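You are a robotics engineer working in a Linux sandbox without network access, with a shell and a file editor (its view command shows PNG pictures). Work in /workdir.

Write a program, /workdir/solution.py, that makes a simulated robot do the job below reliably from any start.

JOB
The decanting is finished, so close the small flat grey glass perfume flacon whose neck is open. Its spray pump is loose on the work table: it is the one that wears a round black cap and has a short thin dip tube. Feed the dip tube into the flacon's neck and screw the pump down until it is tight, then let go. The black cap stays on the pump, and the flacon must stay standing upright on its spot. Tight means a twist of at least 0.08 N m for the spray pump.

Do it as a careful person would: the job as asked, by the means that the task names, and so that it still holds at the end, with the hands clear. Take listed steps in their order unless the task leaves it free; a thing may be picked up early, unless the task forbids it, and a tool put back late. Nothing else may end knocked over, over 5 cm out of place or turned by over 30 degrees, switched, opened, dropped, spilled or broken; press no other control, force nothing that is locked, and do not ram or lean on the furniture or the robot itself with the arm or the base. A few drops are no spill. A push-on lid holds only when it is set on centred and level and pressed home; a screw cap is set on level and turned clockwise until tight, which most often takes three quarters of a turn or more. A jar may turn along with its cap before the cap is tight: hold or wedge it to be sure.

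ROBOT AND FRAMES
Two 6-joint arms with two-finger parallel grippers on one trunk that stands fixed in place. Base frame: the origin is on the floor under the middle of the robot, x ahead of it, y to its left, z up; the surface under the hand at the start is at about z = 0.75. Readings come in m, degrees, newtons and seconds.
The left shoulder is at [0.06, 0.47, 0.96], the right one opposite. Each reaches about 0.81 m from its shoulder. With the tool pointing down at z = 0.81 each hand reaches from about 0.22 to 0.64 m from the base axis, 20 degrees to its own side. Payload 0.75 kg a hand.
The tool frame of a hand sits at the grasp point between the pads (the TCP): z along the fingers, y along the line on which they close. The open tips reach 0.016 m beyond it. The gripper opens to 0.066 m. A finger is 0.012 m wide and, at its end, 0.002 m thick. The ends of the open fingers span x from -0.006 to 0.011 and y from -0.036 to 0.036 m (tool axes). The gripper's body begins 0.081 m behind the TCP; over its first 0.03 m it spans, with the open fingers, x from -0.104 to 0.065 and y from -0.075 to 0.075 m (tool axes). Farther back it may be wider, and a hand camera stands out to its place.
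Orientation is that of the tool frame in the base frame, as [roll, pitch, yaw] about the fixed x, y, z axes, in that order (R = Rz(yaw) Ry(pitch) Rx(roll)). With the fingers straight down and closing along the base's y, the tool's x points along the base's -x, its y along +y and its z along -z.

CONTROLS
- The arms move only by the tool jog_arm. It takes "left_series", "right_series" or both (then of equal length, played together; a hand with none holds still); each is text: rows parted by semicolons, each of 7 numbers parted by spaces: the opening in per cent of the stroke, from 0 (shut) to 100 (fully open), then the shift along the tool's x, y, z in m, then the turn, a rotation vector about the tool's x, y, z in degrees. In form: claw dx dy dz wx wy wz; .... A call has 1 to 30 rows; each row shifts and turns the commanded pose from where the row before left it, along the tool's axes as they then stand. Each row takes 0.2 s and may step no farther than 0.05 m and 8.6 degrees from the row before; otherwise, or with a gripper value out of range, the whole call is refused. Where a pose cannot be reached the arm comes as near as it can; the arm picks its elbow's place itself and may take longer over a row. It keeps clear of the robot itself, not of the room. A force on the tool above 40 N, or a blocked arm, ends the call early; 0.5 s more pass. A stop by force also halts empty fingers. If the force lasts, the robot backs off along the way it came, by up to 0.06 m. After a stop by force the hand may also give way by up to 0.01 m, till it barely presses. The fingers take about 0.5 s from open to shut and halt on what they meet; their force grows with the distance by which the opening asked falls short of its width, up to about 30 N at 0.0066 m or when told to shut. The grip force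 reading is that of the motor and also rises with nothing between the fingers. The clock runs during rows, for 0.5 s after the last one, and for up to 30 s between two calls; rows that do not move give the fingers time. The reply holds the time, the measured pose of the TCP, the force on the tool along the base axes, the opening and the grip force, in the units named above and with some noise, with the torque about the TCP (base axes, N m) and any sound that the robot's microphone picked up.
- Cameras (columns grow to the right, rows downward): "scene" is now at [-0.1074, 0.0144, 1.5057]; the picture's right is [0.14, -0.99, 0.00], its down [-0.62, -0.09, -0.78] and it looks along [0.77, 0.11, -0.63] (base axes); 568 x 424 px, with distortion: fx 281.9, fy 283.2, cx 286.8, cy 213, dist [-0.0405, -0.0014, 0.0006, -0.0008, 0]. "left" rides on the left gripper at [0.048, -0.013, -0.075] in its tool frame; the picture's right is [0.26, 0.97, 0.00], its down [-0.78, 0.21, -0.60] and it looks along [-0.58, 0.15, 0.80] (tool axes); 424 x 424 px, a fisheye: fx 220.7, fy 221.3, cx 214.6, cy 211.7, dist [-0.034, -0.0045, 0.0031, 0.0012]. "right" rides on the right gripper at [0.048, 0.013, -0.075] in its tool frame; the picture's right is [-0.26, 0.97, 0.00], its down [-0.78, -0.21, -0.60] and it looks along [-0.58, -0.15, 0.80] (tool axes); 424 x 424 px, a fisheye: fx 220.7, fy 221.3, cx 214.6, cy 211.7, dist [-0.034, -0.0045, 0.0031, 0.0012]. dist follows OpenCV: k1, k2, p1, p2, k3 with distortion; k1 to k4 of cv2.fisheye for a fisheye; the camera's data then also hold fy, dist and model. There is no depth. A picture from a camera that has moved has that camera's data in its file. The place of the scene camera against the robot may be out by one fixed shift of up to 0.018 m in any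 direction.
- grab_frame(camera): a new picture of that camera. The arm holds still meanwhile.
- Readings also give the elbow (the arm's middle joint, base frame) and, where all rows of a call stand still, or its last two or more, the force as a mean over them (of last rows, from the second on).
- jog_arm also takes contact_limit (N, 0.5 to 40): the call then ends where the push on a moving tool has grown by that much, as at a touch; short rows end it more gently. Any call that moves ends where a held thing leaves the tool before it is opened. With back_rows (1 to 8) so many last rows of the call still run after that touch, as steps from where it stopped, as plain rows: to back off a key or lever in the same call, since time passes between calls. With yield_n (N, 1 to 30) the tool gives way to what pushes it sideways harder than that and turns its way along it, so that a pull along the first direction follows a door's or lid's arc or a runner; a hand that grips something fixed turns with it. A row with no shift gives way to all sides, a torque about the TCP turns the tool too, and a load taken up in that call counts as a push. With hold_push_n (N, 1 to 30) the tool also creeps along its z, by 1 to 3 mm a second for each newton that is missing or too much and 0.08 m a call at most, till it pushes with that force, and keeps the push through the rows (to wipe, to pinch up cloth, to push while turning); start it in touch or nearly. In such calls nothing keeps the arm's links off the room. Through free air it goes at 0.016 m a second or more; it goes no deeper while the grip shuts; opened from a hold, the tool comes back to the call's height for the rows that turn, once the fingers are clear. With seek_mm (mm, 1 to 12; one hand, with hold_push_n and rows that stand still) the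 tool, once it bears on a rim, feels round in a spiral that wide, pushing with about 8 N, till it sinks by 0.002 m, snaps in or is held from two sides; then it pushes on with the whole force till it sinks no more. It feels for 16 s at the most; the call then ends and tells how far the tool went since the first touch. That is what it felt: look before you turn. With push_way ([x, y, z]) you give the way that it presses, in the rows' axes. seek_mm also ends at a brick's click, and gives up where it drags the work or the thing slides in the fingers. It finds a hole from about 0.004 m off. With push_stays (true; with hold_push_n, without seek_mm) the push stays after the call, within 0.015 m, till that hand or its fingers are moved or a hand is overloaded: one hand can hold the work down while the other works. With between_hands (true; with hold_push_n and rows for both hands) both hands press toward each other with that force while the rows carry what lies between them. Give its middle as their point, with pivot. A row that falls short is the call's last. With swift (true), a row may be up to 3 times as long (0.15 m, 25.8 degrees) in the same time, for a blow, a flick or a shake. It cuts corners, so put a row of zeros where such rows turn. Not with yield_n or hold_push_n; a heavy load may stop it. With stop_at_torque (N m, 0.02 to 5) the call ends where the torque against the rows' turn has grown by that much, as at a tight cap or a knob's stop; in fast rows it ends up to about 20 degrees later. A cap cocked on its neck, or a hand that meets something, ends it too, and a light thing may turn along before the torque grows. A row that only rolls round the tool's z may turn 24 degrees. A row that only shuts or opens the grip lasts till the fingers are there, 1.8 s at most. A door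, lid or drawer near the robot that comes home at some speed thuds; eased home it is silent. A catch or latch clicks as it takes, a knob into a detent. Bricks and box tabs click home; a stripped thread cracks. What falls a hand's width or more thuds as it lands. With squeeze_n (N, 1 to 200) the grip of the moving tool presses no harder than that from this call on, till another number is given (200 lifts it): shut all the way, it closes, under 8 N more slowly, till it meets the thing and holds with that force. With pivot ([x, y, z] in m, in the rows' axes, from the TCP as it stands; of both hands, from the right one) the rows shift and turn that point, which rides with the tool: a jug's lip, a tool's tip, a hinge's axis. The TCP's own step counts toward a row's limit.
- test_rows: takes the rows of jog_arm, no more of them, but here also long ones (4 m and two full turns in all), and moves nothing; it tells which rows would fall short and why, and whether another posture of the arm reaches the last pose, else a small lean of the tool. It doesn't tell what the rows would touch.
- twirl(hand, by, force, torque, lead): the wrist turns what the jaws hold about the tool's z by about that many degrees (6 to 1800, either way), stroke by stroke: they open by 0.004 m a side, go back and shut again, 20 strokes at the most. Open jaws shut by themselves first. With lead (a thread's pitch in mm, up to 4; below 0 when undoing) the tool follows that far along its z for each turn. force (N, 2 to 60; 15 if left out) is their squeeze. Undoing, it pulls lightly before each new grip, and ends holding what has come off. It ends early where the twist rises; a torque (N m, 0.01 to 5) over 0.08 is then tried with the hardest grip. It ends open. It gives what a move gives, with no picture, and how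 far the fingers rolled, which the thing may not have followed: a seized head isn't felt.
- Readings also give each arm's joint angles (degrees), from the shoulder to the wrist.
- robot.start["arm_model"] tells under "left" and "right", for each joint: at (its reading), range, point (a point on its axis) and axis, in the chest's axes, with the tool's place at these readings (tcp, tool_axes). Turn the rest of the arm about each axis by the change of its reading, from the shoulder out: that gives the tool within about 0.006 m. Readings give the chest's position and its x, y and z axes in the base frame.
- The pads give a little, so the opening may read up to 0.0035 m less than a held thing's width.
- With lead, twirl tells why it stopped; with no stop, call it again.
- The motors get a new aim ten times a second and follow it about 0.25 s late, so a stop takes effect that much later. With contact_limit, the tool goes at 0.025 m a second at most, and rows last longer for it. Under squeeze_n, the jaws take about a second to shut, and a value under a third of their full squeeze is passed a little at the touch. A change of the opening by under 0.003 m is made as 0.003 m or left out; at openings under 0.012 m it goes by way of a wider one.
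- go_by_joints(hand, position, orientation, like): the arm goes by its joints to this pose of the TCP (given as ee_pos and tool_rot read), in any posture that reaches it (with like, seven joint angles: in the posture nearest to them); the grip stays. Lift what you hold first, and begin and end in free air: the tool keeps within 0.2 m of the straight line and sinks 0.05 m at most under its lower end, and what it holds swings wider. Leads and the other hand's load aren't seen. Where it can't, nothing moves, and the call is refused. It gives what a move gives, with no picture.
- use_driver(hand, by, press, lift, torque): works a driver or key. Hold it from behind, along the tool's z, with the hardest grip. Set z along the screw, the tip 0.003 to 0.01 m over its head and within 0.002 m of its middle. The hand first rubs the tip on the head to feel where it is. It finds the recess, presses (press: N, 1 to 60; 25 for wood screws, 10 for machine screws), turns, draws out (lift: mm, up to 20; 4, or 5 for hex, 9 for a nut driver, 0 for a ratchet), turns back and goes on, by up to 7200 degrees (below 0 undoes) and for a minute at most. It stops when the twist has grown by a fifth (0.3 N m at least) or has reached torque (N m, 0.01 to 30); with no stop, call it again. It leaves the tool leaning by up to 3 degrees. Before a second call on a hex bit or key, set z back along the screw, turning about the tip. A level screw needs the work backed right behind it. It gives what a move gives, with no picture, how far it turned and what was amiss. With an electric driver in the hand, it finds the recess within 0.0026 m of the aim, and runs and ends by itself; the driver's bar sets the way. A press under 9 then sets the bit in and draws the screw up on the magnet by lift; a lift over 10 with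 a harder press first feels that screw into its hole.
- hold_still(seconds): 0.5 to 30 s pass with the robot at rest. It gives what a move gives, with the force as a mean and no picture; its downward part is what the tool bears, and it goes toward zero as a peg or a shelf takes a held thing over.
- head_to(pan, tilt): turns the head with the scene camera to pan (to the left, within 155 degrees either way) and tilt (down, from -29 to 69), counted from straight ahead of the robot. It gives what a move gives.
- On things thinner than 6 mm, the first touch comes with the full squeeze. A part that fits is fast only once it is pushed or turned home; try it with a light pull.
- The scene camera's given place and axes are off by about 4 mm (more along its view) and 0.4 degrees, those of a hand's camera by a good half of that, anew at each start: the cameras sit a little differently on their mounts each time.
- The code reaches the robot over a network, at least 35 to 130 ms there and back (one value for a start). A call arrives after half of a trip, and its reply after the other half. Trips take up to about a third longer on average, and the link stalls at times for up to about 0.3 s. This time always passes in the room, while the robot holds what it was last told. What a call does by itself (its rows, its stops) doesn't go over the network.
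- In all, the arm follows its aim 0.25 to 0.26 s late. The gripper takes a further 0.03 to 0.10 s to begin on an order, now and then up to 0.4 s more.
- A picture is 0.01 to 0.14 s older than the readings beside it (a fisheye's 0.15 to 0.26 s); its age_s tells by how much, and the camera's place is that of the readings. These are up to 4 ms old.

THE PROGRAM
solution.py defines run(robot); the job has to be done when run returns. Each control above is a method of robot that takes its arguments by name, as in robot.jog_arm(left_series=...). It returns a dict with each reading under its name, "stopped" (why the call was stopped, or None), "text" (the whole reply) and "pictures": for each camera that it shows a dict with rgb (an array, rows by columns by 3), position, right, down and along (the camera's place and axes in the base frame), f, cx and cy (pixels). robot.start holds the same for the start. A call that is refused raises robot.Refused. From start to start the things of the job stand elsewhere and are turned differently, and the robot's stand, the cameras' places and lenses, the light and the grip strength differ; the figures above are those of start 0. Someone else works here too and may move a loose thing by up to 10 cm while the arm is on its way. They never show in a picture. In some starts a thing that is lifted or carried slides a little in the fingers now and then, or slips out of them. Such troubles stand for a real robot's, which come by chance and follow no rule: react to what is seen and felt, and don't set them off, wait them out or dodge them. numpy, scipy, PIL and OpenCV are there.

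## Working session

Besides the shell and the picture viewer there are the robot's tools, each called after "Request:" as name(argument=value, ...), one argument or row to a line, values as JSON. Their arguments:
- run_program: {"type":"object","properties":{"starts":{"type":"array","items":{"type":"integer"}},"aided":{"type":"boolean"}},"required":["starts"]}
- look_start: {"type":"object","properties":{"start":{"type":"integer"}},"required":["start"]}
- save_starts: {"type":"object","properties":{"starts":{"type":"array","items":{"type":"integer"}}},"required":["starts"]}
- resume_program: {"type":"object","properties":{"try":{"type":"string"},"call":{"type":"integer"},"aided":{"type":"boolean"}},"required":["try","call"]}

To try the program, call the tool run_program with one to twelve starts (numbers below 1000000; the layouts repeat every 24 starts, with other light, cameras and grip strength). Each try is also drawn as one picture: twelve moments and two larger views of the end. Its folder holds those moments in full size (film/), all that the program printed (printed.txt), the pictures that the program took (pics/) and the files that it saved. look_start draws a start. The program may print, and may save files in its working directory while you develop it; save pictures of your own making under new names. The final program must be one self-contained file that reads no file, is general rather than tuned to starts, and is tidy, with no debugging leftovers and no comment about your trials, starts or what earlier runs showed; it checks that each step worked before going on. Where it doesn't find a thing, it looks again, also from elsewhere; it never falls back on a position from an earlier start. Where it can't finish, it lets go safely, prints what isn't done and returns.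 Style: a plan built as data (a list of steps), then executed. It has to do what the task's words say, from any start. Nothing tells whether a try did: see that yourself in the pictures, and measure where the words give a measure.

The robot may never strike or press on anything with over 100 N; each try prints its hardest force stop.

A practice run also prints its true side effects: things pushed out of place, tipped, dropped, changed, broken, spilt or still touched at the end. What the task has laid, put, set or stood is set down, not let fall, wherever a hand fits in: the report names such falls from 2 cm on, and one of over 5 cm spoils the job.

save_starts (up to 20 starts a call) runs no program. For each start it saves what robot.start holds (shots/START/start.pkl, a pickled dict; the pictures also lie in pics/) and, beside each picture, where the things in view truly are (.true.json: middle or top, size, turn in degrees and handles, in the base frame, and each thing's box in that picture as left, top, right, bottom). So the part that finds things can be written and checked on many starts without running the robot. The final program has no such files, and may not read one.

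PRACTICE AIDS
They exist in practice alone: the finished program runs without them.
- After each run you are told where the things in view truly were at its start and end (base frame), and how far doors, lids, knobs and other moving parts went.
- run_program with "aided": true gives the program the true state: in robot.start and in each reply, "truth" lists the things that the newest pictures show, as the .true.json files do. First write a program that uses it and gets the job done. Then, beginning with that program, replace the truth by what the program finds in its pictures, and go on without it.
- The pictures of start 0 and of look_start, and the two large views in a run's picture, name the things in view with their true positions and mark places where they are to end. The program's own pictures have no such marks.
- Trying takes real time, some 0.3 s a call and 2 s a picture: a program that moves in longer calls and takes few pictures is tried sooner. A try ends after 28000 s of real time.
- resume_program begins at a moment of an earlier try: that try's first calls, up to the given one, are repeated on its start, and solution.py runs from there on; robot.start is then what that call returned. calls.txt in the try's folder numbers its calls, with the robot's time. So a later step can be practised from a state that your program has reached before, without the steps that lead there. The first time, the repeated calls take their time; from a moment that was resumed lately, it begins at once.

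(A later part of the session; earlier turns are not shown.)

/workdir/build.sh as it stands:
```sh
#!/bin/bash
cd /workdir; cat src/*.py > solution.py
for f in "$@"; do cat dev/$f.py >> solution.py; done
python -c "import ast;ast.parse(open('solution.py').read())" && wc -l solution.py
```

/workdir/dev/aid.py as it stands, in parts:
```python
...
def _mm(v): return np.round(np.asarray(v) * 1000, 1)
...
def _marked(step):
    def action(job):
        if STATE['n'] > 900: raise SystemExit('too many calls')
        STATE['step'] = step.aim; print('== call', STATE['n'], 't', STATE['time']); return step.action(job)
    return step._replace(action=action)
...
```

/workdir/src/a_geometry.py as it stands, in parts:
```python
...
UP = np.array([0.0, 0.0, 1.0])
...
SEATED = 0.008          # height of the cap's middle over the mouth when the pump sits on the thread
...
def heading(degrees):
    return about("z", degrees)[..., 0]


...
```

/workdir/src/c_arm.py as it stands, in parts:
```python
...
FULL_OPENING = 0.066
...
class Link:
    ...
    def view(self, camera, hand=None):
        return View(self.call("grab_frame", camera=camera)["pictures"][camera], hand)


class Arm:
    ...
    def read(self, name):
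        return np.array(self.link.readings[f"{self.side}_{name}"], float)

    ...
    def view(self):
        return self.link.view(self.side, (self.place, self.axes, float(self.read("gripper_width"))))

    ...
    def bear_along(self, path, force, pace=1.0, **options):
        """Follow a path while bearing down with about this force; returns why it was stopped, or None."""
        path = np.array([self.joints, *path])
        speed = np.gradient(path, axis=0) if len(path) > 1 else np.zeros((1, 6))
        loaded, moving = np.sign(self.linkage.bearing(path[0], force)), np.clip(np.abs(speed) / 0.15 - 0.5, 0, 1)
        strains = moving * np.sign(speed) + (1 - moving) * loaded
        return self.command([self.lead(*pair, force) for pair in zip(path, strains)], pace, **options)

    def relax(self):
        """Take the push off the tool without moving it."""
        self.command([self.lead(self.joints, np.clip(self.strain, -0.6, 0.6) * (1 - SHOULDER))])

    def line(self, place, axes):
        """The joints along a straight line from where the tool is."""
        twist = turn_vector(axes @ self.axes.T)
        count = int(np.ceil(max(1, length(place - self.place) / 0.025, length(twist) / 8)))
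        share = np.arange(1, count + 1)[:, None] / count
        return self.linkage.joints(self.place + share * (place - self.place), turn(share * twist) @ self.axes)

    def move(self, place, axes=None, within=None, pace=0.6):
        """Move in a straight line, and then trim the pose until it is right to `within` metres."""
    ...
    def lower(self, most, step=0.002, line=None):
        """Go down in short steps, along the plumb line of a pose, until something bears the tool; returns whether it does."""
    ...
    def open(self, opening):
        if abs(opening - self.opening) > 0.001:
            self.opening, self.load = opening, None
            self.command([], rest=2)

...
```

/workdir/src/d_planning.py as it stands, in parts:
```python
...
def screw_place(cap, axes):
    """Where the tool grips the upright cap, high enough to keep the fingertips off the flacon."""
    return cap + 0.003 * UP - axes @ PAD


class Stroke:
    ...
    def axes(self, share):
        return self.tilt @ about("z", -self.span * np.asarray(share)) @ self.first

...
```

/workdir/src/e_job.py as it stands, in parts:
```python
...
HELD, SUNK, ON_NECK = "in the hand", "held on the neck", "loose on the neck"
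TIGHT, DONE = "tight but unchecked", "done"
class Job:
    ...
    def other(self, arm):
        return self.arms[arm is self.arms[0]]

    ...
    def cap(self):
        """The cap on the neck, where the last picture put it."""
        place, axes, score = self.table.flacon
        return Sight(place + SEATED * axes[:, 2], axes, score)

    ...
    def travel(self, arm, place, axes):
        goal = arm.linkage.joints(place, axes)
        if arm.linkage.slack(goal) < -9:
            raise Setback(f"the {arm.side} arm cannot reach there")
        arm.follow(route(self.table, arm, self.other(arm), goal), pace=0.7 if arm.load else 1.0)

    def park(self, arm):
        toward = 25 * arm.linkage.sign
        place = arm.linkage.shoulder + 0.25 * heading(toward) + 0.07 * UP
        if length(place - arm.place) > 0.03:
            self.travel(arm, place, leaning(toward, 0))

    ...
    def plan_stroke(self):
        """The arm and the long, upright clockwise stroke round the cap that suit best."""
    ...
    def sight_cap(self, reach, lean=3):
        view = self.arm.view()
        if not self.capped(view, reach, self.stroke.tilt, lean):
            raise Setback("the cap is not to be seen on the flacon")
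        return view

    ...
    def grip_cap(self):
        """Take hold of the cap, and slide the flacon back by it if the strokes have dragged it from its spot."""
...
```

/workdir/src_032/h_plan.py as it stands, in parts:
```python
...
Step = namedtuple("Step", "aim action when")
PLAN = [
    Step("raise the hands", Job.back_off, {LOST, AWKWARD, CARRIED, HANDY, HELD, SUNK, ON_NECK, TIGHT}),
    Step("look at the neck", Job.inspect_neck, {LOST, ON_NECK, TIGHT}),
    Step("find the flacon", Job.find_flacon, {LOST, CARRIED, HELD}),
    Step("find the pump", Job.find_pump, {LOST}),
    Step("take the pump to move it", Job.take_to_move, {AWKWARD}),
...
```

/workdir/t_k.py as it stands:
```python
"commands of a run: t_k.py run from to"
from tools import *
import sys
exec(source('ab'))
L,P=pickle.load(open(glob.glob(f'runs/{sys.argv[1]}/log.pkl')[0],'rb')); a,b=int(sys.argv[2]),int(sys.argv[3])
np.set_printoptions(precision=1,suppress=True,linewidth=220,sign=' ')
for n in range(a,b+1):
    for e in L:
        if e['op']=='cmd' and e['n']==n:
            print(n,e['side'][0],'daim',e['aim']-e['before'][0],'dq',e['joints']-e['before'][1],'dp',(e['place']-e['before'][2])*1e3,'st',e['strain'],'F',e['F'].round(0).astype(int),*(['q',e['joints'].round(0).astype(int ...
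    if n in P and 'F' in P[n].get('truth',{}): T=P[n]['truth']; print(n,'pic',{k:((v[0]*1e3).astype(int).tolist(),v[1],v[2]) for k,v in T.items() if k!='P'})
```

Request:
resume_program(
  try="033_start50",
  call=199,
  aided=true,
)

```text
start 50: the program ran to its end; ended at 288 s after 34 calls; force stops 0; side effects: flacon grey overcap came off; flacon grey overcap is still touched; picture: runs/040_start50/film.png
truly, at the start (base frame, m): small perfume flacon middle [0.291, -0.074, 0.776], turned -40.0 degrees; toner cap middle [0.601, -0.264, 0.918], turned 178.0 degrees; toner bottle middle [0.601, -0.264, 0.835], turned 178.0 degrees; flacon cap middle [0.579, -0.179, 0.764], turned 93.0 degrees; sample cap middle [0.633, -0.239, 0.815], turned 90.0 degrees; white-capped sample tube middle [0.633, -0.239, 0.781], turned 90.0 degrees; spray pump middle [0.451, 0.031, 0.76], turned -114.0 degrees; flacon cap middle [0.583, -0.071, 0.764], turned 84.0 degrees; round flacon cap middle [0.474, 0.02, 0.76], turned -114.0 degrees; green perfume flacon middle [0.631, -0.176, 0.764], turned 93.0 degrees; test tube middle [0.598, 0.092, 0.832], turned 90.0 degrees; test tube middle [0.6, 0.117, 0.832], turned 90.0 degrees; test tube middle [0.596, 0.067, 0.832], turned 90.0 degrees; test tube middle [0.602, 0.142, 0.832], turned 90.0 degrees; test tube middle [0.603, 0.167, 0.832], turned 90.0 degrees; black perfume flacon middle [0.636, -0.077, 0.764], turned 84.0 degrees
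truly, at the end (base frame, m): small perfume flacon middle [0.296, -0.075, 0.776], turned -47.0 degrees; round flacon cap middle [0.295, -0.075, 0.827], turned 125.0 degrees; flacon cap middle [0.583, -0.071, 0.764], turned 84.0 degrees; flacon cap middle [0.579, -0.179, 0.764], turned 93.0 degrees; large storage basket middle [0.476, 0.482, 0.83], turned 89.0 degrees; test tube middle [0.596, 0.067, 0.832], turned 90.0 degrees; test tube middle [0.598, 0.092, 0.832], turned 90.0 degrees; black perfume flacon middle [0.636, -0.077, 0.764], turned 84.0 degrees; white wiping cloth middle [0.475, 0.42, 0.754], its own corners [[0.538, 0.364, 0.754], [0.52, 0.492, 0.754], [0.411, 0.477, 0.754], [0.429, 0.348, 0.755]], 100% lying open; test tube middle [0.6, 0.117, 0.832], turned 90.0 degrees; dropper cap middle [0.647, 0.0, 0.806], turned 125.0 degrees; toner bottle middle [0.601, -0.264, 0.835], turned 178.0 degrees; dropper bottle middle [0.647, 0.0, 0.785], turned 125.0 degrees; green perfume flacon middle [0.631, -0.176, 0.764], turned 93.0 degrees; test tube rack middle [0.613, 0.104, 0.786], turned 86.0 degrees; toner cap middle [0.601, -0.264, 0.918], turned 178.0 degrees
done: the pump is tight on the flacon
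```

Request:
resume_program(
  try="033_start50",
  call=212,
  aided=true,
)

```text
start 50: the program ran to its end; ended at 306 s after 32 calls; force stops 0; side effects: flacon grey overcap came off; flacon grey overcap is still touched; picture: runs/041_start50/film.png
truly, at the start (base frame, m): small perfume flacon middle [0.291, -0.074, 0.776], turned -40.0 degrees; toner cap middle [0.601, -0.264, 0.918], turned 178.0 degrees; toner bottle middle [0.601, -0.264, 0.835], turned 178.0 degrees; flacon cap middle [0.579, -0.179, 0.764], turned 93.0 degrees; sample cap middle [0.633, -0.239, 0.815], turned 90.0 degrees; white-capped sample tube middle [0.633, -0.239, 0.781], turned 90.0 degrees; spray pump middle [0.451, 0.031, 0.76], turned -114.0 degrees; flacon cap middle [0.583, -0.071, 0.764], turned 84.0 degrees; round flacon cap middle [0.474, 0.02, 0.76], turned -114.0 degrees; green perfume flacon middle [0.631, -0.176, 0.764], turned 93.0 degrees; test tube middle [0.598, 0.092, 0.832], turned 90.0 degrees; test tube middle [0.6, 0.117, 0.832], turned 90.0 degrees; test tube middle [0.596, 0.067, 0.832], turned 90.0 degrees; test tube middle [0.602, 0.142, 0.832], turned 90.0 degrees; test tube middle [0.603, 0.167, 0.832], turned 90.0 degrees; black perfume flacon middle [0.636, -0.077, 0.764], turned 84.0 degrees
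truly, at the end (base frame, m): small perfume flacon middle [0.297, -0.075, 0.776], turned -48.0 degrees; round flacon cap middle [0.298, -0.075, 0.826], turned -25.0 degrees; flacon cap middle [0.583, -0.071, 0.764], turned 84.0 degrees; flacon cap middle [0.579, -0.179, 0.764], turned 93.0 degrees; large storage basket middle [0.476, 0.482, 0.83], turned 89.0 degrees; test tube middle [0.596, 0.067, 0.832], turned 90.0 degrees; test tube middle [0.598, 0.092, 0.832], turned 90.0 degrees; black perfume flacon middle [0.636, -0.077, 0.764], turned 84.0 degrees; dropper cap middle [0.647, 0.0, 0.806], turned 125.0 degrees; test tube middle [0.6, 0.117, 0.832], turned 90.0 degrees; toner bottle middle [0.601, -0.264, 0.835], turned 178.0 degrees; white wiping cloth middle [0.475, 0.42, 0.754], its own corners [[0.538, 0.364, 0.754], [0.52, 0.492, 0.754], [0.411, 0.477, 0.754], [0.429, 0.348, 0.755]], 100% lying open; dropper bottle middle [0.647, 0.0, 0.785], turned 125.0 degrees; green perfume flacon middle [0.631, -0.176, 0.764], turned 93.0 degrees; test tube rack middle [0.613, 0.104, 0.786], turned 86.0 degrees; toner cap middle [0.601, -0.264, 0.918], turned 178.0 degrees
done: the pump is tight on the flacon
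```

Request:
resume_program(
  try="033_start50",
  call=223,
  aided=true,
)

```text
start 50: the program ran to its end; ended at 321 s after 30 calls; force stops 0; side effects: flacon grey overcap came off; flacon grey overcap is still touched; picture: runs/042_start50/film.png
truly, at the start (base frame, m): small perfume flacon middle [0.291, -0.074, 0.776], turned -40.0 degrees; toner cap middle [0.601, -0.264, 0.918], turned 178.0 degrees; toner bottle middle [0.601, -0.264, 0.835], turned 178.0 degrees; flacon cap middle [0.579, -0.179, 0.764], turned 93.0 degrees; sample cap middle [0.633, -0.239, 0.815], turned 90.0 degrees; white-capped sample tube middle [0.633, -0.239, 0.781], turned 90.0 degrees; spray pump middle [0.451, 0.031, 0.76], turned -114.0 degrees; flacon cap middle [0.583, -0.071, 0.764], turned 84.0 degrees; round flacon cap middle [0.474, 0.02, 0.76], turned -114.0 degrees; green perfume flacon middle [0.631, -0.176, 0.764], turned 93.0 degrees; test tube middle [0.598, 0.092, 0.832], turned 90.0 degrees; test tube middle [0.6, 0.117, 0.832], turned 90.0 degrees; test tube middle [0.596, 0.067, 0.832], turned 90.0 degrees; test tube middle [0.602, 0.142, 0.832], turned 90.0 degrees; test tube middle [0.603, 0.167, 0.832], turned 90.0 degrees; black perfume flacon middle [0.636, -0.077, 0.764], turned 84.0 degrees
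truly, at the end (base frame, m): small perfume flacon middle [0.298, -0.075, 0.776], turned -49.0 degrees; round flacon cap middle [0.298, -0.075, 0.826], turned -176.0 degrees; flacon cap middle [0.583, -0.071, 0.764], turned 84.0 degrees; flacon cap middle [0.579, -0.179, 0.764], turned 93.0 degrees; large storage basket middle [0.476, 0.482, 0.83], turned 89.0 degrees; test tube middle [0.596, 0.067, 0.832], turned 90.0 degrees; test tube middle [0.598, 0.092, 0.832], turned 90.0 degrees; black perfume flacon middle [0.636, -0.077, 0.764], turned 84.0 degrees; dropper cap middle [0.647, 0.0, 0.806], turned 125.0 degrees; toner bottle middle [0.601, -0.264, 0.835], turned 178.0 degrees; test tube middle [0.6, 0.117, 0.832], turned 90.0 degrees; white wiping cloth middle [0.475, 0.42, 0.754], its own corners [[0.538, 0.364, 0.754], [0.52, 0.492, 0.754], [0.411, 0.477, 0.754], [0.429, 0.348, 0.755]], 100% lying open; dropper bottle middle [0.647, 0.0, 0.785], turned 125.0 degrees; green perfume flacon middle [0.631, -0.176, 0.764], turned 93.0 degrees; toner cap middle [0.601, -0.264, 0.918], turned 178.0 degrees; test tube rack middle [0.613, 0.104, 0.786], turned 86.0 degrees
done: the pump is tight on the flacon
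```

```bash
cd /workdir; grep TEST runs/04[012]*/debug.txt; export OMP_NUM_THREADS=1; python t_k.py 033_start50 184 224
```

```text
runs/040_start50/debug.txt:TEST gripped tool [292.8 -73.6 821.1] [ 0. -2.  2.] {'F': ([296, -74, 776], -47.0, 1), 'C': ([297, -74, 811], 125.0, 2)}
runs/040_start50/debug.txt:TEST lifted tool [292.1 -74.3 824.8] [ 5.  7. -8.] {'F': ([296, -75, 776], -47.0, 0), 'C': ([296, -75, 814], 125.0, 2)}
runs/040_start50/debug.txt:TEST lifted tool [290.6 -74.6 837.3] [ 1.  1. -9.] {'F': ([296, -75, 776], -47.0, 0), 'C': ([295, -75, 827], 125.0, 2)}
runs/041_start50/debug.txt:TEST gripped tool [296.4 -74.8 823.6] [1. 2. 0.] {'F': ([298, -75, 776], -48.0, 1), 'C': ([299, -74, 810], -24.0, 2)}
runs/041_start50/debug.txt:TEST lifted tool [295.3 -75.6 827.2] [ 6.  9. -6.] {'F': ([297, -75, 776], -48.0, 0), 'C': ([298, -75, 813], -25.0, 2)}
runs/041_start50/debug.txt:TEST lifted tool [295.5 -76.  839.9] [ -1.   1. -10.] {'F': ([297, -75, 776], -48.0, 0), 'C': ([298, -75, 826], -25.0, 2)}
runs/042_start50/debug.txt:TEST gripped tool [297.  -75.4 824.4] [-5. -8.  0.] {'F': ([298, -74, 776], -49.0, 1), 'C': ([299, -74, 810], -176.0, 1)}
runs/042_start50/debug.txt:TEST lifted tool [295.4 -77.2 825.7] [-1.  2. -9.] {'F': ([298, -76, 776], -49.0, 1), 'C': ([297, -76, 812], -176.0, 2)}
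runs/042_start50/debug.txt:TEST lifted tool [296.2 -76.6 839.7] [ -0.  -0. -10.] {'F': ([298, -75, 776], -49.0, 0), 'C': ([298, -75, 826], -176.0, 2)}
184 pic {'F': ([282, -74, 776], -42.0, 0), 'C': ([282, -74, 810], -93.0, 0)}
185 r daim [ 1.6 -0.4  2.5  0.3 -1.4  1.6] dq [ 1.4 -0.   1.7  0.1 -1.4  1.6] dp [-13.1   1.   -7. ] st [-0.4 -1.2  1.9  2.8 -0.1 -1. ] F [ 9 14 -4]
186 r daim [-0.3 -0.3  0.3  0.1  0.5 -0.4] dq [-0.  -0.1  0.5  0.1 -0.   0. ] dp [-1.5 -2.3 -1.3] st [-2.  -1.4  1.1  2.7  2.3 -2.4] F [ 6 11 -7]
187 r daim [-0.2 -0.2 -0.9 -0.   0.2 -0.3] dq [-0.4 -0.2 -0.3  0.1  0.4 -0.9] dp [ 2.6 -0.6  2.7] st [-0.7 -1.4 -0.5  2.   1.2  0.6] F [ 0  1 -9]
188 r daim [ 0.4  0.   0.6  0.  -0.5  0.4] dq [ 0.1 -0.2  0.1  0.  -0.3  0. ] dp [-0.3  1.1  1.1] st [ 1.  -1.2  0.8  2.1  0.1  2.7] F [ 9 15 -5]
189 r daim [ 0.1  0.   0.3 -0.7 -0.5  0.4] dq [ 0.  -0.   0.2 -0.2 -0.2  0.6] dp [ 0.3 -0.7 -0.6] st [ 1.4 -1.2  1.3 -0.1 -1.7  1.9] F [ 7 13 -4]
190 r daim [-0.1  1.4 -0.3  0.   0.2 -0.3] dq [ 0.  -0.   0.1 -0.4 -0.3  0.2] dp [ 0.9 -0.3 -0.4] st [ 0.4  0.   0.3  1.8  0.8 -0.4] F [-2 -4  0]
191 r daim [ 0.  0.  0.  0.  0.  0.] dq [ 0.   0.  -0.1  0.   0.2  0. ] dp [-0.3 -0.3  0. ] st [ 0.4 -0.   0.5  1.8 -0.3 -0.4] F [-5 -9 -1]
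192 r daim [-1.3  1.9 -2.2  0.   0.9 -1.2] dq [-1.2  0.9 -1.6  0.   0.3 -1.2] dp [11.7  1.2 -0.3] st [-0.5  0.8 -1.2  1.8  2.9 -0.3] F [-10 -13   2]
193 r daim [ 0.1  1.9  1.6 -0.7 -0.3  0.1] dq [ 0.   0.6 -0.1 -0.4 -0.  -0.3] dp [ 0.3 -1.2 -4.4] st [-0.3  2.   3.1  0.3  1.5  1.5] F [  1   5  17]
194 r daim [ -1.2   0.9  -0.6  -0.4   0.2 148.6] dq [ -0.5   0.7  -0.   -0.2   0.5 148.2] dp [ 1.9 -5.3 -5.6] st [-4.9  2.2  1.6 -0.7 -0.   3.7] F [-6  0 16]
195 r daim [ 0.7 -2.4 -0.4  0.   0.  -0.6] dq [ 0.1 -0.  -0.  -0.3  0.1  0.2] dp [-0.1  0.1  0.2] st [-1.4  0.   0.7  0.9 -0.4 -0.4] F [ 2  2  1]
196 r daim [ 0.  0.  0.  0.  0.  0.] dq [-0.  -0.1  0.  -0.3  0.   0.2] dp [ 1.1 -0.6  0.5] st [-1.1  0.1  0.7  2.4 -0.4 -1.4] F [ 0 -1 -1]
197 r daim [ 0.3 -1.7 -0.7 -0.8  1.   0.5] dq [ 0.2 -0.5 -0.3 -0.4  0.6  0.2] dp [-0.3  0.9  4.8] st [-0.4 -1.  -0.5  0.6  1.3  0.2] F [ 5  8 -8]
198 r daim [   0.3    1.5   -0.4    2.2   -0.1 -148.9] dq [   0.4   -0.5   -0.6    1.9    0.2 -148.7] dp [-5.3  8.5  7.2] st [-0.9  0.8 -0.1  2.  -0.  -1. ] F [ -7 -12   2]
199 pic {'F': ([295, -75, 776], -47.0, 0), 'C': ([296, -74, 811], 126.0, 0)}
200 r daim [-0.8 -2.   1.2  0.3 -0.7 -0.6] dq [-0.7  0.   0.9  0.2 -0.4 -0.7] dp [ 2.1 -5.8 -4. ] st [-1.7 -1.   0.7  2.4 -1.6 -0.3] F [ 8 14 -5]
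201 r daim [-0.1 -0.1 -0.8  0.  -0.   0.4] dq [-0.2 -0.1 -0.3  0.2 -0.1  0.3] dp [ 2.   1.8  1.9] st [-1.4 -1.  -0.4  1.4 -1.2  0.1] F [ 0  0 -8]
202 r daim [ 0.4 -0.   0.7 -0.7  0.5 -0.3] dq [ 0.2 -0.   0.3 -0.5  0.  -0.2] dp [-1.4 -1.8 -1.2] st [-0.1 -1.   0.4  0.6  1.2 -0.5] F [ 9 14 -6]
203 r daim [-0.3 -0.  -0.6  0.3 -0.5  0.3] dq [-0.1 -0.  -0.2  0.3  0.   0. ] dp [ 0.8  1.1  1.1] st [-0.9 -1.  -0.5  0.5 -1.4  1.1] F [ 0  0 -7]
204 r daim [ 0.   1.1  0.   0.   0.2 -0.1] dq [-0.  -0.   0.  -0.1 -0.4  0. ] dp [ 1.   1.   0.2] st [-0.5  0.  -0.6  0.9  1.3  0.6] F [-2 -2 -2]
205 r daim [ 0.  0.  0.  0.  0.  0.] dq [-0.  0. -0. -0. -0.  0.] dp [ 0.1  0.   0. ] st [-0.5  0.  -0.5  0.9  1.4  0.6] F [ 3  6  0]
206 r daim [ 0.1  2.8  1.3 -0.6  0.  -0.1] dq [ 0.   0.2  0.2 -0.3  0.   0. ] dp [-0.6 -2.  -2.6] st [-0.3  2.3  2.3 -0.3  1.3  0. ] F [  2   6  17]
207 r daim [ -0.8   0.7  -0.7  -0.3   0.4 149.4] dq [ -0.5   1.   -0.6  -0.3   0.5 148.7] dp [ 3.6 -3.1 -5.7] st [-2.   2.1  2.1 -0.4  0.6  3.6] F [-7 -6 14]
208 r daim [ 0.2 -2.3 -0.6  0.  -0.  -0.6] dq [-0.  -0.1 -0.  -0.   0.1  0.1] dp [ 0.2 -0.2  0.5] st [-0.4  0.1  0.6 -0.4  0.2  0.1] F [-3 -3  1]
209 r daim [ 0.  0.  0.  0.  0.  0.] dq [-0.   0.  -0.1 -0.3  0.2  0. ] dp [ 0.8 -0.7  0.1] st [-0.2  0.   0.8  1.  -0.5  0.1] F [-2 -3 -3]
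210 r daim [ 0.  -1.7 -0.8 -0.4  1.   0.2] dq [-0.  -0.4 -0.6 -0.4  1.1  0.1] dp [ 1.6  0.   5.4] st [ 0.1 -1.1  0.2  0.9 -0.8  0.6] F [ 6  9 -6]
211 r daim [   0.6   -1.     0.7    1.4   -1.  -149.2] dq [   0.6   -1.3    1.1    1.2   -1.4 -149. ] dp [-6.4  5.2  5.7] st [ 0.2 -0.9 -0.8  2.   1.  -0.2] F [ 6 10 -6]
212 pic {'F': ([297, -75, 776], -48.0, 0), 'C': ([298, -75, 810], -24.0, 0)}
213 r daim [-0.5  2.6 -0.2  0.3 -0.6 -0.2] dq [-0.2  0.4  0.   0.1 -0.8 -0.1] dp [ 2.5  0.5 -3.3] st [-1.4  1.1 -1.3  2.9  2.1 -0.8] F [-5 -6  4]
214 r daim [-0.1  0.2 -0.1  0.1  0.5 -0. ] dq [-0.   0.4 -0.2  0.1  0.6  0. ] dp [-1.1 -1.2 -2.2] st [-1.6  0.9 -1.   2.8  1.5 -1. ] F [ -9 -13   3]
215 r daim [ 0.2 -1.1  0.2 -0.4 -0.2  0.1] dq [-0.  -0.  -0.2 -0.1  0.1  0. ] dp [ 0.8  0.3  0.8] st [-0.4  0.  -0.1  1.1 -0.1 -0.6] F [-4 -5  0]
216 r daim [ 0.  0.  0.  0.  0.  0.] dq [ 0.   0.  -0.1 -0.   0.   0. ] dp [ 0.1  0.2  0.1] st [-0.4 -0.  -0.   1.1 -0.2 -0.6] F [-3 -5  1]
217 r daim [ 0.1  2.9  1.1 -0.6  0.3  0.1] dq [ 0.1  0.5  0.3 -0.5  0.   0. ] dp [-1.4 -3.1 -5.4] st [-0.8  2.1  2.   0.7  1.2  0. ] F [  0   2  17]
218 r daim [ -0.5   0.9  -0.3  -0.5  -0.1 149.6] dq [ -0.2   0.6  -0.   -0.5  -0.4 148.8] dp [ 2.4 -1.4 -4.3] st [-2.7  2.3  1.3  0.6  2.2  4.1] F [  0   3  18]
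219 r daim [ 0.3 -2.7 -0.3 -0.  -0.3 -0.7] dq [ 0.1 -0.1  0.1 -0.2 -0.   0.4] dp [-0.2 -0.1  0.3] st [-1.2  0.1  0.4  1.6  0.7 -1.4] F [  8  13   2]
220 r daim [ 0.  0.  0.  0.  0.  0.] dq [-0.2 -0.1  0.  -0.   0.   0. ] dp [ 1.3 -1.   0.4] st [ 0.1  0.1  0.3  1.6  0.5 -1.4] F [ 3  4 -1]
221 r daim [ 0.  -1.8 -0.6 -0.6  0.8  0.6] dq [ 0.  -0.6 -0.1 -0.4  0.8  0.2] dp [ 0.3 -1.4  5.2] st [ 0.2 -0.9 -1.1  0.8  0.5  0.5] F [ 6  8 -7]
222 r daim [   0.2    1.3    0.     1.8   -0.4 -149.7] dq [   0.4   -0.6   -0.3    1.5   -0.2 -149.1] dp [-4.3  7.5  6.2] st [-1.1  0.8 -0.4  2.1 -0.2 -2.3] F [-6 -9  3]
223 pic {'F': ([298, -75, 776], -49.0, 0), 'C': ([298, -75, 810], -174.0, 0)}
224 r daim [-0.3  0.3  0.8  0.3 -0.7 -0.3] dq [-0.3  0.   0.4  0.3 -0.7 -0.5] dp [ 1.2 -1.1 -1.9] st [-1.1  1.   0.5  1.9 -0.3 -0.8] F [ 0  0  4]
```

```bash
cd /workdir; cat > dev/lift_only.py <<'EOF'
import numpy as np
def run(robot):
    for side in ('right','left'):
        if robot.start[side+'_gripper_width'] < 0.03:
            r = robot.jog_arm(**{side+'_series': '0 0 0 -0.012 0 0 0; 0 0 0 -0.012 0 0 0; 0 0 0 0 0 0 0'})
            t = robot.grab_frame(camera=side)['truth']
            print('LIFT', [(x['name'], x['centre']) for x in t if x['name'] in ('small perfume flacon','round flacon cap')])
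EOF
cp dev/lift_only.py solution.py
```

```text
(no output)
```

Request:
resume_program(
  try="033_start50",
  call=192,
  aided=true,
)

```text
start 50: the program ran to its end; ended at 247 s after 2 calls; force stops 0; side effects: flacon grey overcap is still touched; picture: runs/043_start50/film.png
truly, at the start (base frame, m): small perfume flacon middle [0.291, -0.074, 0.776], turned -40.0 degrees; toner cap middle [0.601, -0.264, 0.918], turned 178.0 degrees; toner bottle middle [0.601, -0.264, 0.835], turned 178.0 degrees; flacon cap middle [0.579, -0.179, 0.764], turned 93.0 degrees; sample cap middle [0.633, -0.239, 0.815], turned 90.0 degrees; white-capped sample tube middle [0.633, -0.239, 0.781], turned 90.0 degrees; spray pump middle [0.451, 0.031, 0.76], turned -114.0 degrees; flacon cap middle [0.583, -0.071, 0.764], turned 84.0 degrees; round flacon cap middle [0.474, 0.02, 0.76], turned -114.0 degrees; green perfume flacon middle [0.631, -0.176, 0.764], turned 93.0 degrees; test tube middle [0.598, 0.092, 0.832], turned 90.0 degrees; test tube middle [0.6, 0.117, 0.832], turned 90.0 degrees; test tube middle [0.596, 0.067, 0.832], turned 90.0 degrees; test tube middle [0.602, 0.142, 0.832], turned 90.0 degrees; test tube middle [0.603, 0.167, 0.832], turned 90.0 degrees; black perfume flacon middle [0.636, -0.077, 0.764], turned 84.0 degrees
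truly, at the end (base frame, m): small perfume flacon middle [0.294, -0.08, 0.78], turned -40.0 degrees; round flacon cap middle [0.294, -0.079, 0.814], turned -91.0 degrees; flacon cap middle [0.583, -0.071, 0.764], turned 84.0 degrees; flacon cap middle [0.579, -0.179, 0.764], turned 93.0 degrees; large storage basket middle [0.476, 0.482, 0.83], turned 89.0 degrees; test tube middle [0.596, 0.067, 0.832], turned 90.0 degrees; white wiping cloth middle [0.475, 0.42, 0.754], its own corners [[0.538, 0.364, 0.754], [0.52, 0.492, 0.754], [0.411, 0.477, 0.754], [0.429, 0.348, 0.755]], 100% lying open; test tube middle [0.598, 0.092, 0.832], turned 90.0 degrees; black perfume flacon middle [0.636, -0.077, 0.764], turned 84.0 degrees; toner bottle middle [0.601, -0.264, 0.835], turned 178.0 degrees; dropper cap middle [0.647, 0.0, 0.806], turned 125.0 degrees; test tube middle [0.6, 0.117, 0.832], turned 90.0 degrees; green perfume flacon middle [0.631, -0.176, 0.764], turned 93.0 degrees; dropper bottle middle [0.647, 0.0, 0.785], turned 125.0 degrees; test tube rack middle [0.613, 0.104, 0.786], turned 86.0 degrees; toner cap middle [0.601, -0.264, 0.918], turned 178.0 degrees
LIFT [('small perfume flacon', [0.294, -0.08, 0.78]), ('round flacon cap', [0.294, -0.079, 0.814])]
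```

Request:
resume_program(
  try="033_start50",
  call=194,
  aided=true,
)

```text
start 50: the program ran to its end; ended at 250 s after 2 calls; force stops 0; side effects: flacon grey overcap is still touched; picture: runs/044_start50/film.png
truly, at the start (base frame, m): small perfume flacon middle [0.291, -0.074, 0.776], turned -40.0 degrees; toner cap middle [0.601, -0.264, 0.918], turned 178.0 degrees; toner bottle middle [0.601, -0.264, 0.835], turned 178.0 degrees; flacon cap middle [0.579, -0.179, 0.764], turned 93.0 degrees; sample cap middle [0.633, -0.239, 0.815], turned 90.0 degrees; white-capped sample tube middle [0.633, -0.239, 0.781], turned 90.0 degrees; spray pump middle [0.451, 0.031, 0.76], turned -114.0 degrees; flacon cap middle [0.583, -0.071, 0.764], turned 84.0 degrees; round flacon cap middle [0.474, 0.02, 0.76], turned -114.0 degrees; green perfume flacon middle [0.631, -0.176, 0.764], turned 93.0 degrees; test tube middle [0.598, 0.092, 0.832], turned 90.0 degrees; test tube middle [0.6, 0.117, 0.832], turned 90.0 degrees; test tube middle [0.596, 0.067, 0.832], turned 90.0 degrees; test tube middle [0.602, 0.142, 0.832], turned 90.0 degrees; test tube middle [0.603, 0.167, 0.832], turned 90.0 degrees; black perfume flacon middle [0.636, -0.077, 0.764], turned 84.0 degrees
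truly, at the end (base frame, m): small perfume flacon middle [0.295, -0.088, 0.776], turned -48.0 degrees; round flacon cap middle [0.295, -0.087, 0.811], turned 125.0 degrees; flacon cap middle [0.583, -0.071, 0.764], turned 84.0 degrees; flacon cap middle [0.579, -0.179, 0.764], turned 93.0 degrees; large storage basket middle [0.476, 0.482, 0.83], turned 89.0 degrees; test tube middle [0.596, 0.067, 0.832], turned 90.0 degrees; white wiping cloth middle [0.475, 0.42, 0.754], its own corners [[0.538, 0.364, 0.754], [0.52, 0.492, 0.754], [0.411, 0.477, 0.754], [0.429, 0.348, 0.755]], 100% lying open; black perfume flacon middle [0.636, -0.077, 0.764], turned 84.0 degrees; test tube middle [0.598, 0.092, 0.832], turned 90.0 degrees; toner bottle middle [0.601, -0.264, 0.835], turned 178.0 degrees; green perfume flacon middle [0.631, -0.176, 0.764], turned 93.0 degrees; dropper cap middle [0.647, 0.0, 0.806], turned 125.0 degrees; dropper bottle middle [0.647, 0.0, 0.785], turned 125.0 degrees; test tube middle [0.6, 0.117, 0.832], turned 90.0 degrees; toner cap middle [0.601, -0.264, 0.918], turned 178.0 degrees; sample cap middle [0.633, -0.239, 0.815], turned 90.0 degrees
LIFT [('small perfume flacon', [0.295, -0.088, 0.776]), ('round flacon cap', [0.295, -0.087, 0.811])]
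```

```bash
cd /workdir; sed -i "s/0 0 0 -0.012 0 0 0; 0 0 0 -0.012 0 0 0;/0 0 0 -0.015 0 0 0; 0 0 0 -0.015 0 0 0; 0 0 0 -0.015 0 0 0;/" dev/lift_only.py; cp dev/lift_only.py solution.py
```

```text
(no output)
```

Request:
resume_program(
  try="033_start50",
  call=194,
  aided=true,
)

```text
start 50: the program ran to its end; ended at 251 s after 2 calls; force stops 0; side effects: flacon grey overcap came off; flacon grey overcap is still touched; picture: runs/045_start50/film.png
truly, at the start (base frame, m): small perfume flacon middle [0.291, -0.074, 0.776], turned -40.0 degrees; toner cap middle [0.601, -0.264, 0.918], turned 178.0 degrees; toner bottle middle [0.601, -0.264, 0.835], turned 178.0 degrees; flacon cap middle [0.579, -0.179, 0.764], turned 93.0 degrees; sample cap middle [0.633, -0.239, 0.815], turned 90.0 degrees; white-capped sample tube middle [0.633, -0.239, 0.781], turned 90.0 degrees; spray pump middle [0.451, 0.031, 0.76], turned -114.0 degrees; flacon cap middle [0.583, -0.071, 0.764], turned 84.0 degrees; round flacon cap middle [0.474, 0.02, 0.76], turned -114.0 degrees; green perfume flacon middle [0.631, -0.176, 0.764], turned 93.0 degrees; test tube middle [0.598, 0.092, 0.832], turned 90.0 degrees; test tube middle [0.6, 0.117, 0.832], turned 90.0 degrees; test tube middle [0.596, 0.067, 0.832], turned 90.0 degrees; test tube middle [0.602, 0.142, 0.832], turned 90.0 degrees; test tube middle [0.603, 0.167, 0.832], turned 90.0 degrees; black perfume flacon middle [0.636, -0.077, 0.764], turned 84.0 degrees
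truly, at the end (base frame, m): small perfume flacon middle [0.296, -0.09, 0.776], turned -50.0 degrees; round flacon cap middle [0.296, -0.09, 0.821], turned 125.0 degrees; flacon cap middle [0.583, -0.071, 0.764], turned 84.0 degrees; flacon cap middle [0.579, -0.179, 0.764], turned 93.0 degrees; large storage basket middle [0.476, 0.482, 0.83], turned 89.0 degrees; test tube middle [0.596, 0.067, 0.832], turned 90.0 degrees; white wiping cloth middle [0.475, 0.42, 0.754], its own corners [[0.538, 0.364, 0.754], [0.52, 0.492, 0.754], [0.411, 0.477, 0.754], [0.429, 0.348, 0.755]], 100% lying open; toner bottle middle [0.601, -0.264, 0.835], turned 178.0 degrees; black perfume flacon middle [0.636, -0.077, 0.764], turned 84.0 degrees; test tube middle [0.598, 0.092, 0.832], turned 90.0 degrees; green perfume flacon middle [0.631, -0.176, 0.764], turned 93.0 degrees; dropper cap middle [0.647, 0.0, 0.806], turned 125.0 degrees; dropper bottle middle [0.647, 0.0, 0.785], turned 125.0 degrees; toner cap middle [0.601, -0.264, 0.918], turned 178.0 degrees; test tube middle [0.6, 0.117, 0.832], turned 90.0 degrees; sample cap middle [0.633, -0.239, 0.815], turned 90.0 degrees
LIFT [('small perfume flacon', [0.296, -0.09, 0.776]), ('round flacon cap', [0.296, -0.09, 0.821])]
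```

```bash
cd /workdir; cat dev/exp1.py dev/exp2.py dev/exp3.py | cut -c1-200 | grep -n -E "twirl|yield|hold_push|push_stays" ; ls runs/036_start50; cat runs/034_start50/printed.txt | head; grep -l twirl runs/*/calls.txt | head; grep -l hold_push runs/*/calls.txt | head -20;  grep -l yield_n runs/*/calls.txt | head
```

```text
calls.txt
debug.txt
film
film.png
log.pkl
pics
printed.txt
solution.py
done: the pump is tight on the flacon

runs/014_start22/calls.txt
```

```bash
cd /workdir; cat > dev/exp9.py <<'EOF'

def peek(job, what):
    F, T = job.arm.read('ft_force'), job.arm.read('ft_torque')
    job.arm.view(); t = STATE['truth']
    print('TEST', what, 'tool', _mm(job.arm.place), F.round(0), T.round(2), {k: (_mm(v[0]).astype(int).tolist(), v[1], v[2]) for k, v in t.items()})
    return t
def latched(job):
    arm = job.arm; start = arm.place
    arm.move(start + 0.014 * UP); t = peek(job, 'lifted')
    ok = t['C'][0][2] - t['F'][0][2] < 0.038
    if ok: arm.lower(0.025, 0.003); arm.relax()
    return ok
def approach(self):
    arm, stroke = self.arm, self.stroke = self.plan_stroke()
    self.park(self.other(arm)); arm.open(FULL_OPENING); axes = stroke.axes(0.0)
    self.travel(arm, screw_place(self.mouth + SEATED * UP, axes) - 0.07 * axes[:, 2], axes)
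    for reach, back in ((0.03, 0.03), (0.008, 0.005), (0.008, 0.002)):
        self.sight_cap(reach); arm.move(screw_place(self.cap.place, axes) - back * axes[:, 2], axes, 0.002)
    for share in (0, 0.5, 1): stroke.caps[float(share)] = self.cap.place
def test(job):
    approach(job); arm = job.arm
    job.grip_cap(); peek(job, 'gripped'); yaw = job.yaw
    job.state = DONE
    for P in (8, 12, 16, 20, 25):
        for d in (0, 180, 90, 270):
            arm.bear_along([], P); peek(job, 'pushed %d' % P)
            arm.bear_along(arm.line(arm.place + 0.02 * heading(yaw + d), arm.axes), P, pace=0.3); peek(job, 'dragged %d' % d)
            arm.relax()
            if not latched(job): print('TEST OFF at', P, d); return
PLAN[:] = [s if s.aim != 'bring the fingers round the cap' else _marked(Step('test', test, {ON_NECK})) for s in PLAN]
ROUNDS = 1
EOF
./build.sh aid exp9
```

```text
1704 solution.py
```

Request:
resume_program(
  try="033_start50",
  call=184,
  aided=true,
)

```text
start 50: the program ran to its end; ended at 364 s after 153 calls; force stops 0; side effects: flacon grey overcap came off; flacon grey overcap is still touched; picture: runs/046_start50/film.png
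truly, at the start (base frame, m): small perfume flacon middle [0.291, -0.074, 0.776], turned -40.0 degrees; toner cap middle [0.601, -0.264, 0.918], turned 178.0 degrees; toner bottle middle [0.601, -0.264, 0.835], turned 178.0 degrees; flacon cap middle [0.579, -0.179, 0.764], turned 93.0 degrees; sample cap middle [0.633, -0.239, 0.815], turned 90.0 degrees; white-capped sample tube middle [0.633, -0.239, 0.781], turned 90.0 degrees; spray pump middle [0.451, 0.031, 0.76], turned -114.0 degrees; flacon cap middle [0.583, -0.071, 0.764], turned 84.0 degrees; round flacon cap middle [0.474, 0.02, 0.76], turned -114.0 degrees; green perfume flacon middle [0.631, -0.176, 0.764], turned 93.0 degrees; test tube middle [0.598, 0.092, 0.832], turned 90.0 degrees; test tube middle [0.6, 0.117, 0.832], turned 90.0 degrees; test tube middle [0.596, 0.067, 0.832], turned 90.0 degrees; test tube middle [0.602, 0.142, 0.832], turned 90.0 degrees; test tube middle [0.603, 0.167, 0.832], turned 90.0 degrees; black perfume flacon middle [0.636, -0.077, 0.764], turned 84.0 degrees
truly, at the end (base frame, m): small perfume flacon middle [0.289, -0.091, 0.776], turned -38.0 degrees; round flacon cap middle [0.289, -0.091, 0.818], turned -86.0 degrees; flacon cap middle [0.583, -0.071, 0.764], turned 84.0 degrees; flacon cap middle [0.579, -0.179, 0.764], turned 93.0 degrees; large storage basket middle [0.476, 0.482, 0.83], turned 89.0 degrees; test tube middle [0.596, 0.067, 0.832], turned 90.0 degrees; white wiping cloth middle [0.475, 0.42, 0.754], its own corners [[0.538, 0.364, 0.754], [0.52, 0.492, 0.754], [0.411, 0.477, 0.754], [0.429, 0.348, 0.755]], 100% lying open; toner bottle middle [0.601, -0.264, 0.835], turned 178.0 degrees; test tube middle [0.598, 0.092, 0.832],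 turned 90.0 degrees; black perfume flacon middle [0.636, -0.077, 0.764], turned 84.0 degrees; green perfume flacon middle [0.631, -0.176, 0.764], turned 93.0 degrees; dropper cap middle [0.647, 0.0, 0.806], turned 125.0 degrees; dropper bottle middle [0.647, 0.0, 0.785], turned 125.0 degrees; toner cap middle [0.601, -0.264, 0.918], turned 178.0 degrees; test tube middle [0.6, 0.117, 0.832], turned 90.0 degrees; test tube rack middle [0.613, 0.104, 0.786], turned 86.0 degrees
done: the pump is tight on the flacon
```

```bash
cd /workdir; grep -h -E "TEST|setback|Error" runs/046*/debug.txt | cut -c6-170
```

```text
gripped tool [279.1 -73.8 821.5] [-2. -5.  0.] [ 0.07 -0.08  0.02] {'F': ([282, -74, 776], -42.0, 1), 'C': ([282, -73, 811], -93.0, 1)}
pushed 8 tool [278.9 -74.3 820.1] [ 2.  2. 16.] [-0.33  0.18  0.02] {'F': ([282, -74, 776], -42.0, 0), 'C': ([282, -74, 810], -90.0, 0)}
dragged 0 tool [288.6 -85.7 820.4] [ 4. 15.  4.] [-0.33  0.08  0.  ] {'F': ([291, -85, 776], -42.0, 0), 'C': ([291, -85, 810], -90.0, 0)}
lifted tool [286.6 -89.6 829.7] [  1.   1. -10.] [ 0.24 -0.27  0.03] {'F': ([290, -90, 785], -42.0, 1), 'C': ([290, -89, 819], -90.0, 1)}
pushed 8 tool [286.6 -89.7 819.4] [ 1.  2. 17.] [-0.15  0.1  -0.04] {'F': ([289, -90, 776], -41.0, 1), 'C': ([290, -89, 810], -89.0, 1)}
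dragged 180 tool [278.2 -79.7 818.8] [ -2. -14.  13.] [ 0.26 -0.21  0.06] {'F': ([282, -80, 776], -41.0, 0), 'C': ([282, -79, 810], -89.0, 1)}
lifted tool [277.3 -81.7 827. ] [ -1.   1. -10.] [ 0.3  -0.21  0.01] {'F': ([281, -83, 784], -41.0, 2), 'C': ([281, -82, 818], -89.0, 2)}
pushed 8 tool [277.4 -80.8 810.3] [ 2.  1. 18.] [ 0.01 -0.01  0.06] {'F': ([281, -81, 776], -40.0, 1), 'C': ([281, -81, 810], -88.0, 1)}
dragged 90 tool [288.5 -68.2 810.4] [-11. -15.  16.] [ 0.12 -0.15  0.01] {'F': ([292, -69, 776], -40.0, 2), 'C': ([292, -68, 811], -87.0, 2)}
lifted tool [287.1 -70.  817.1] [ 1.  0. -9.] [ 0.27 -0.25  0.04] {'F': ([291, -72, 783], -40.0, 2), 'C': ([292, -70, 817], -87.0, 2)}
pushed 8 tool [287.9 -69.6 810.3] [ 6. 10. 20.] [-0.31  0.08 -0.05] {'F': ([292, -70, 776], -39.0, 0), 'C': ([292, -70, 810], -87.0, 1)}
dragged 270 tool [274.3 -83.1 810.5] [11. 15.  3.] [-0.2   0.13 -0.01] {'F': ([278, -83, 776], -39.0, 0), 'C': ([278, -83, 810], -87.0, 0)}
lifted tool [273.1 -85.5 817.6] [ 4.  7. -8.] [-0.15  0.01  0.04] {'F': ([277, -86, 783], -39.0, 1), 'C': ([277, -86, 818], -87.0, 1)}
pushed 12 tool [274.7 -83.9 810.2] [ 3.  6. 22.] [-0.47 -0.02  0.07] {'F': ([278, -84, 776], -39.0, 0), 'C': ([279, -84, 810], -86.0, 0)}
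dragged 0 tool [283.6 -95.6 810.4] [ 3. 16.  6.] [-0.31  0.07  0.08] {'F': ([287, -96, 776], -38.0, 0), 'C': ([288, -96, 810], -86.0, 0)}
lifted tool [282.9 -98.9 816.7] [ -0.   0. -10.] [ 0.31 -0.27  0.02] {'F': ([287, -100, 782], -38.0, 1), 'C': ([287, -99, 817], -86.0, 1)}
pushed 12 tool [284.2 -97.2 810.2] [ 2.  3. 22.] [-0.16  0.03  0.02] {'F': ([288, -97, 776], -38.0, 0), 'C': ([288, -97, 810], -86.0, 0)}
dragged 180 tool [277.8 -88.1 810.2] [ -1. -16.  18.] [ 0.25 -0.16 -0.03] {'F': ([282, -88, 776], -39.0, 0), 'C': ([282, -88, 810], -86.0, 0)}
lifted tool [275.7 -91.  817.2] [ -0.   0. -11.] [ 0.3  -0.22  0.03] {'F': ([280, -92, 783], -39.0, 1), 'C': ([280, -91, 817], -87.0, 1)}
pushed 12 tool [276.8 -91.  809.9] [ 4. 10. 22.] [-0.31  0.07 -0.03] {'F': ([281, -91, 776], -39.0, 0), 'C': ([281, -91, 810], -86.0, 0)}
dragged 90 tool [288.  -79.8 810.3] [-13. -17.  22.] [ 0.09 -0.13  0.05] {'F': ([291, -80, 776], -39.0, 1), 'C': ([292, -80, 810], -86.0, 1)}
lifted tool [286.8 -82.6 816.2] [  1.   2. -10.] [ 0.28 -0.29  0.03] {'F': ([291, -84, 782], -39.0, 2), 'C': ([291, -83, 816], -86.0, 2)}
pushed 12 tool [287.7 -82.  810.2] [-2. -5. 19.] [ 0.26 -0.23  0.02] {'F': ([291, -83, 776], -38.0, 1), 'C': ([292, -82, 811], -86.0, 2)}
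dragged 270 tool [275.8 -95.7 810.5] [ 9. 14.  5.] [-0.12 -0.1   0.08] {'F': ([280, -96, 776], -38.0, 0), 'C': ([280, -96, 810], -86.0, 1)}
lifted tool [274.  -98.2 818.7] [  3.   6. -10.] [ 0.29 -0.24  0.  ] {'F': ([278, -99, 784], -38.0, 2), 'C': ([279, -99, 819], -86.0, 1)}
pushed 16 tool [275.8 -97.  810.1] [ 4.  8. 26.] [-0.12  0.01  0.03] {'F': ([280, -98, 776], -38.0, 1), 'C': ([280, -97, 810], -86.0, 1)}
dragged 0 tool [ 283.1 -106.9  810.3] [ 2. 16.  9.] [-0.12 -0.04  0.09] {'F': ([287, -107, 776], -37.0, 0), 'C': ([287, -107, 810], -85.0, 1)}
lifted tool [ 281.3 -109.9  818.1] [  2.   4. -11.] [ 0.28 -0.27  0.04] {'F': ([285, -111, 784], -37.0, 2), 'C': ([286, -110, 818], -85.0, 2)}
pushed 16 tool [ 282.6 -108.5  810.1] [ 4.  7. 27.] [-0.4   0.14  0.03] {'F': ([286, -109, 776], -37.0, 1), 'C': ([287, -109, 810], -85.0, 1)}
dragged 180 tool [276.3 -99.5 810.3] [ -2. -16.  21.] [ 0.32 -0.22  0.  ] {'F': ([281, -100, 776], -38.0, 1), 'C': ([281, -100, 810], -85.0, 1)}
lifted tool [ 274.8 -101.8  817.3] [  0.  -0. -10.] [ 0.28 -0.24  0.07] {'F': ([279, -103, 783], -38.0, 2), 'C': ([279, -102, 817], -86.0, 2)}
pushed 16 tool [ 275.5 -101.1  810. ] [ 5.  8. 26.] [-0.22  0.08  0.02] {'F': ([279, -102, 776], -38.0, 1), 'C': ([280, -101, 810], -86.0, 1)}
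dragged 90 tool [285.8 -88.5 810.3] [-13. -19.  25.] [ 0.06 -0.08  0.08] {'F': ([289, -90, 776], -38.0, 3), 'C': ([290, -89, 811], -85.0, 2)}
lifted tool [284.2 -90.8 818.4] [-0.  1. -9.] [ 0.3  -0.29  0.01] {'F': ([289, -91, 776], -38.0, 1), 'C': ([289, -91, 818], -86.0, 3)}
OFF at 16 90
```

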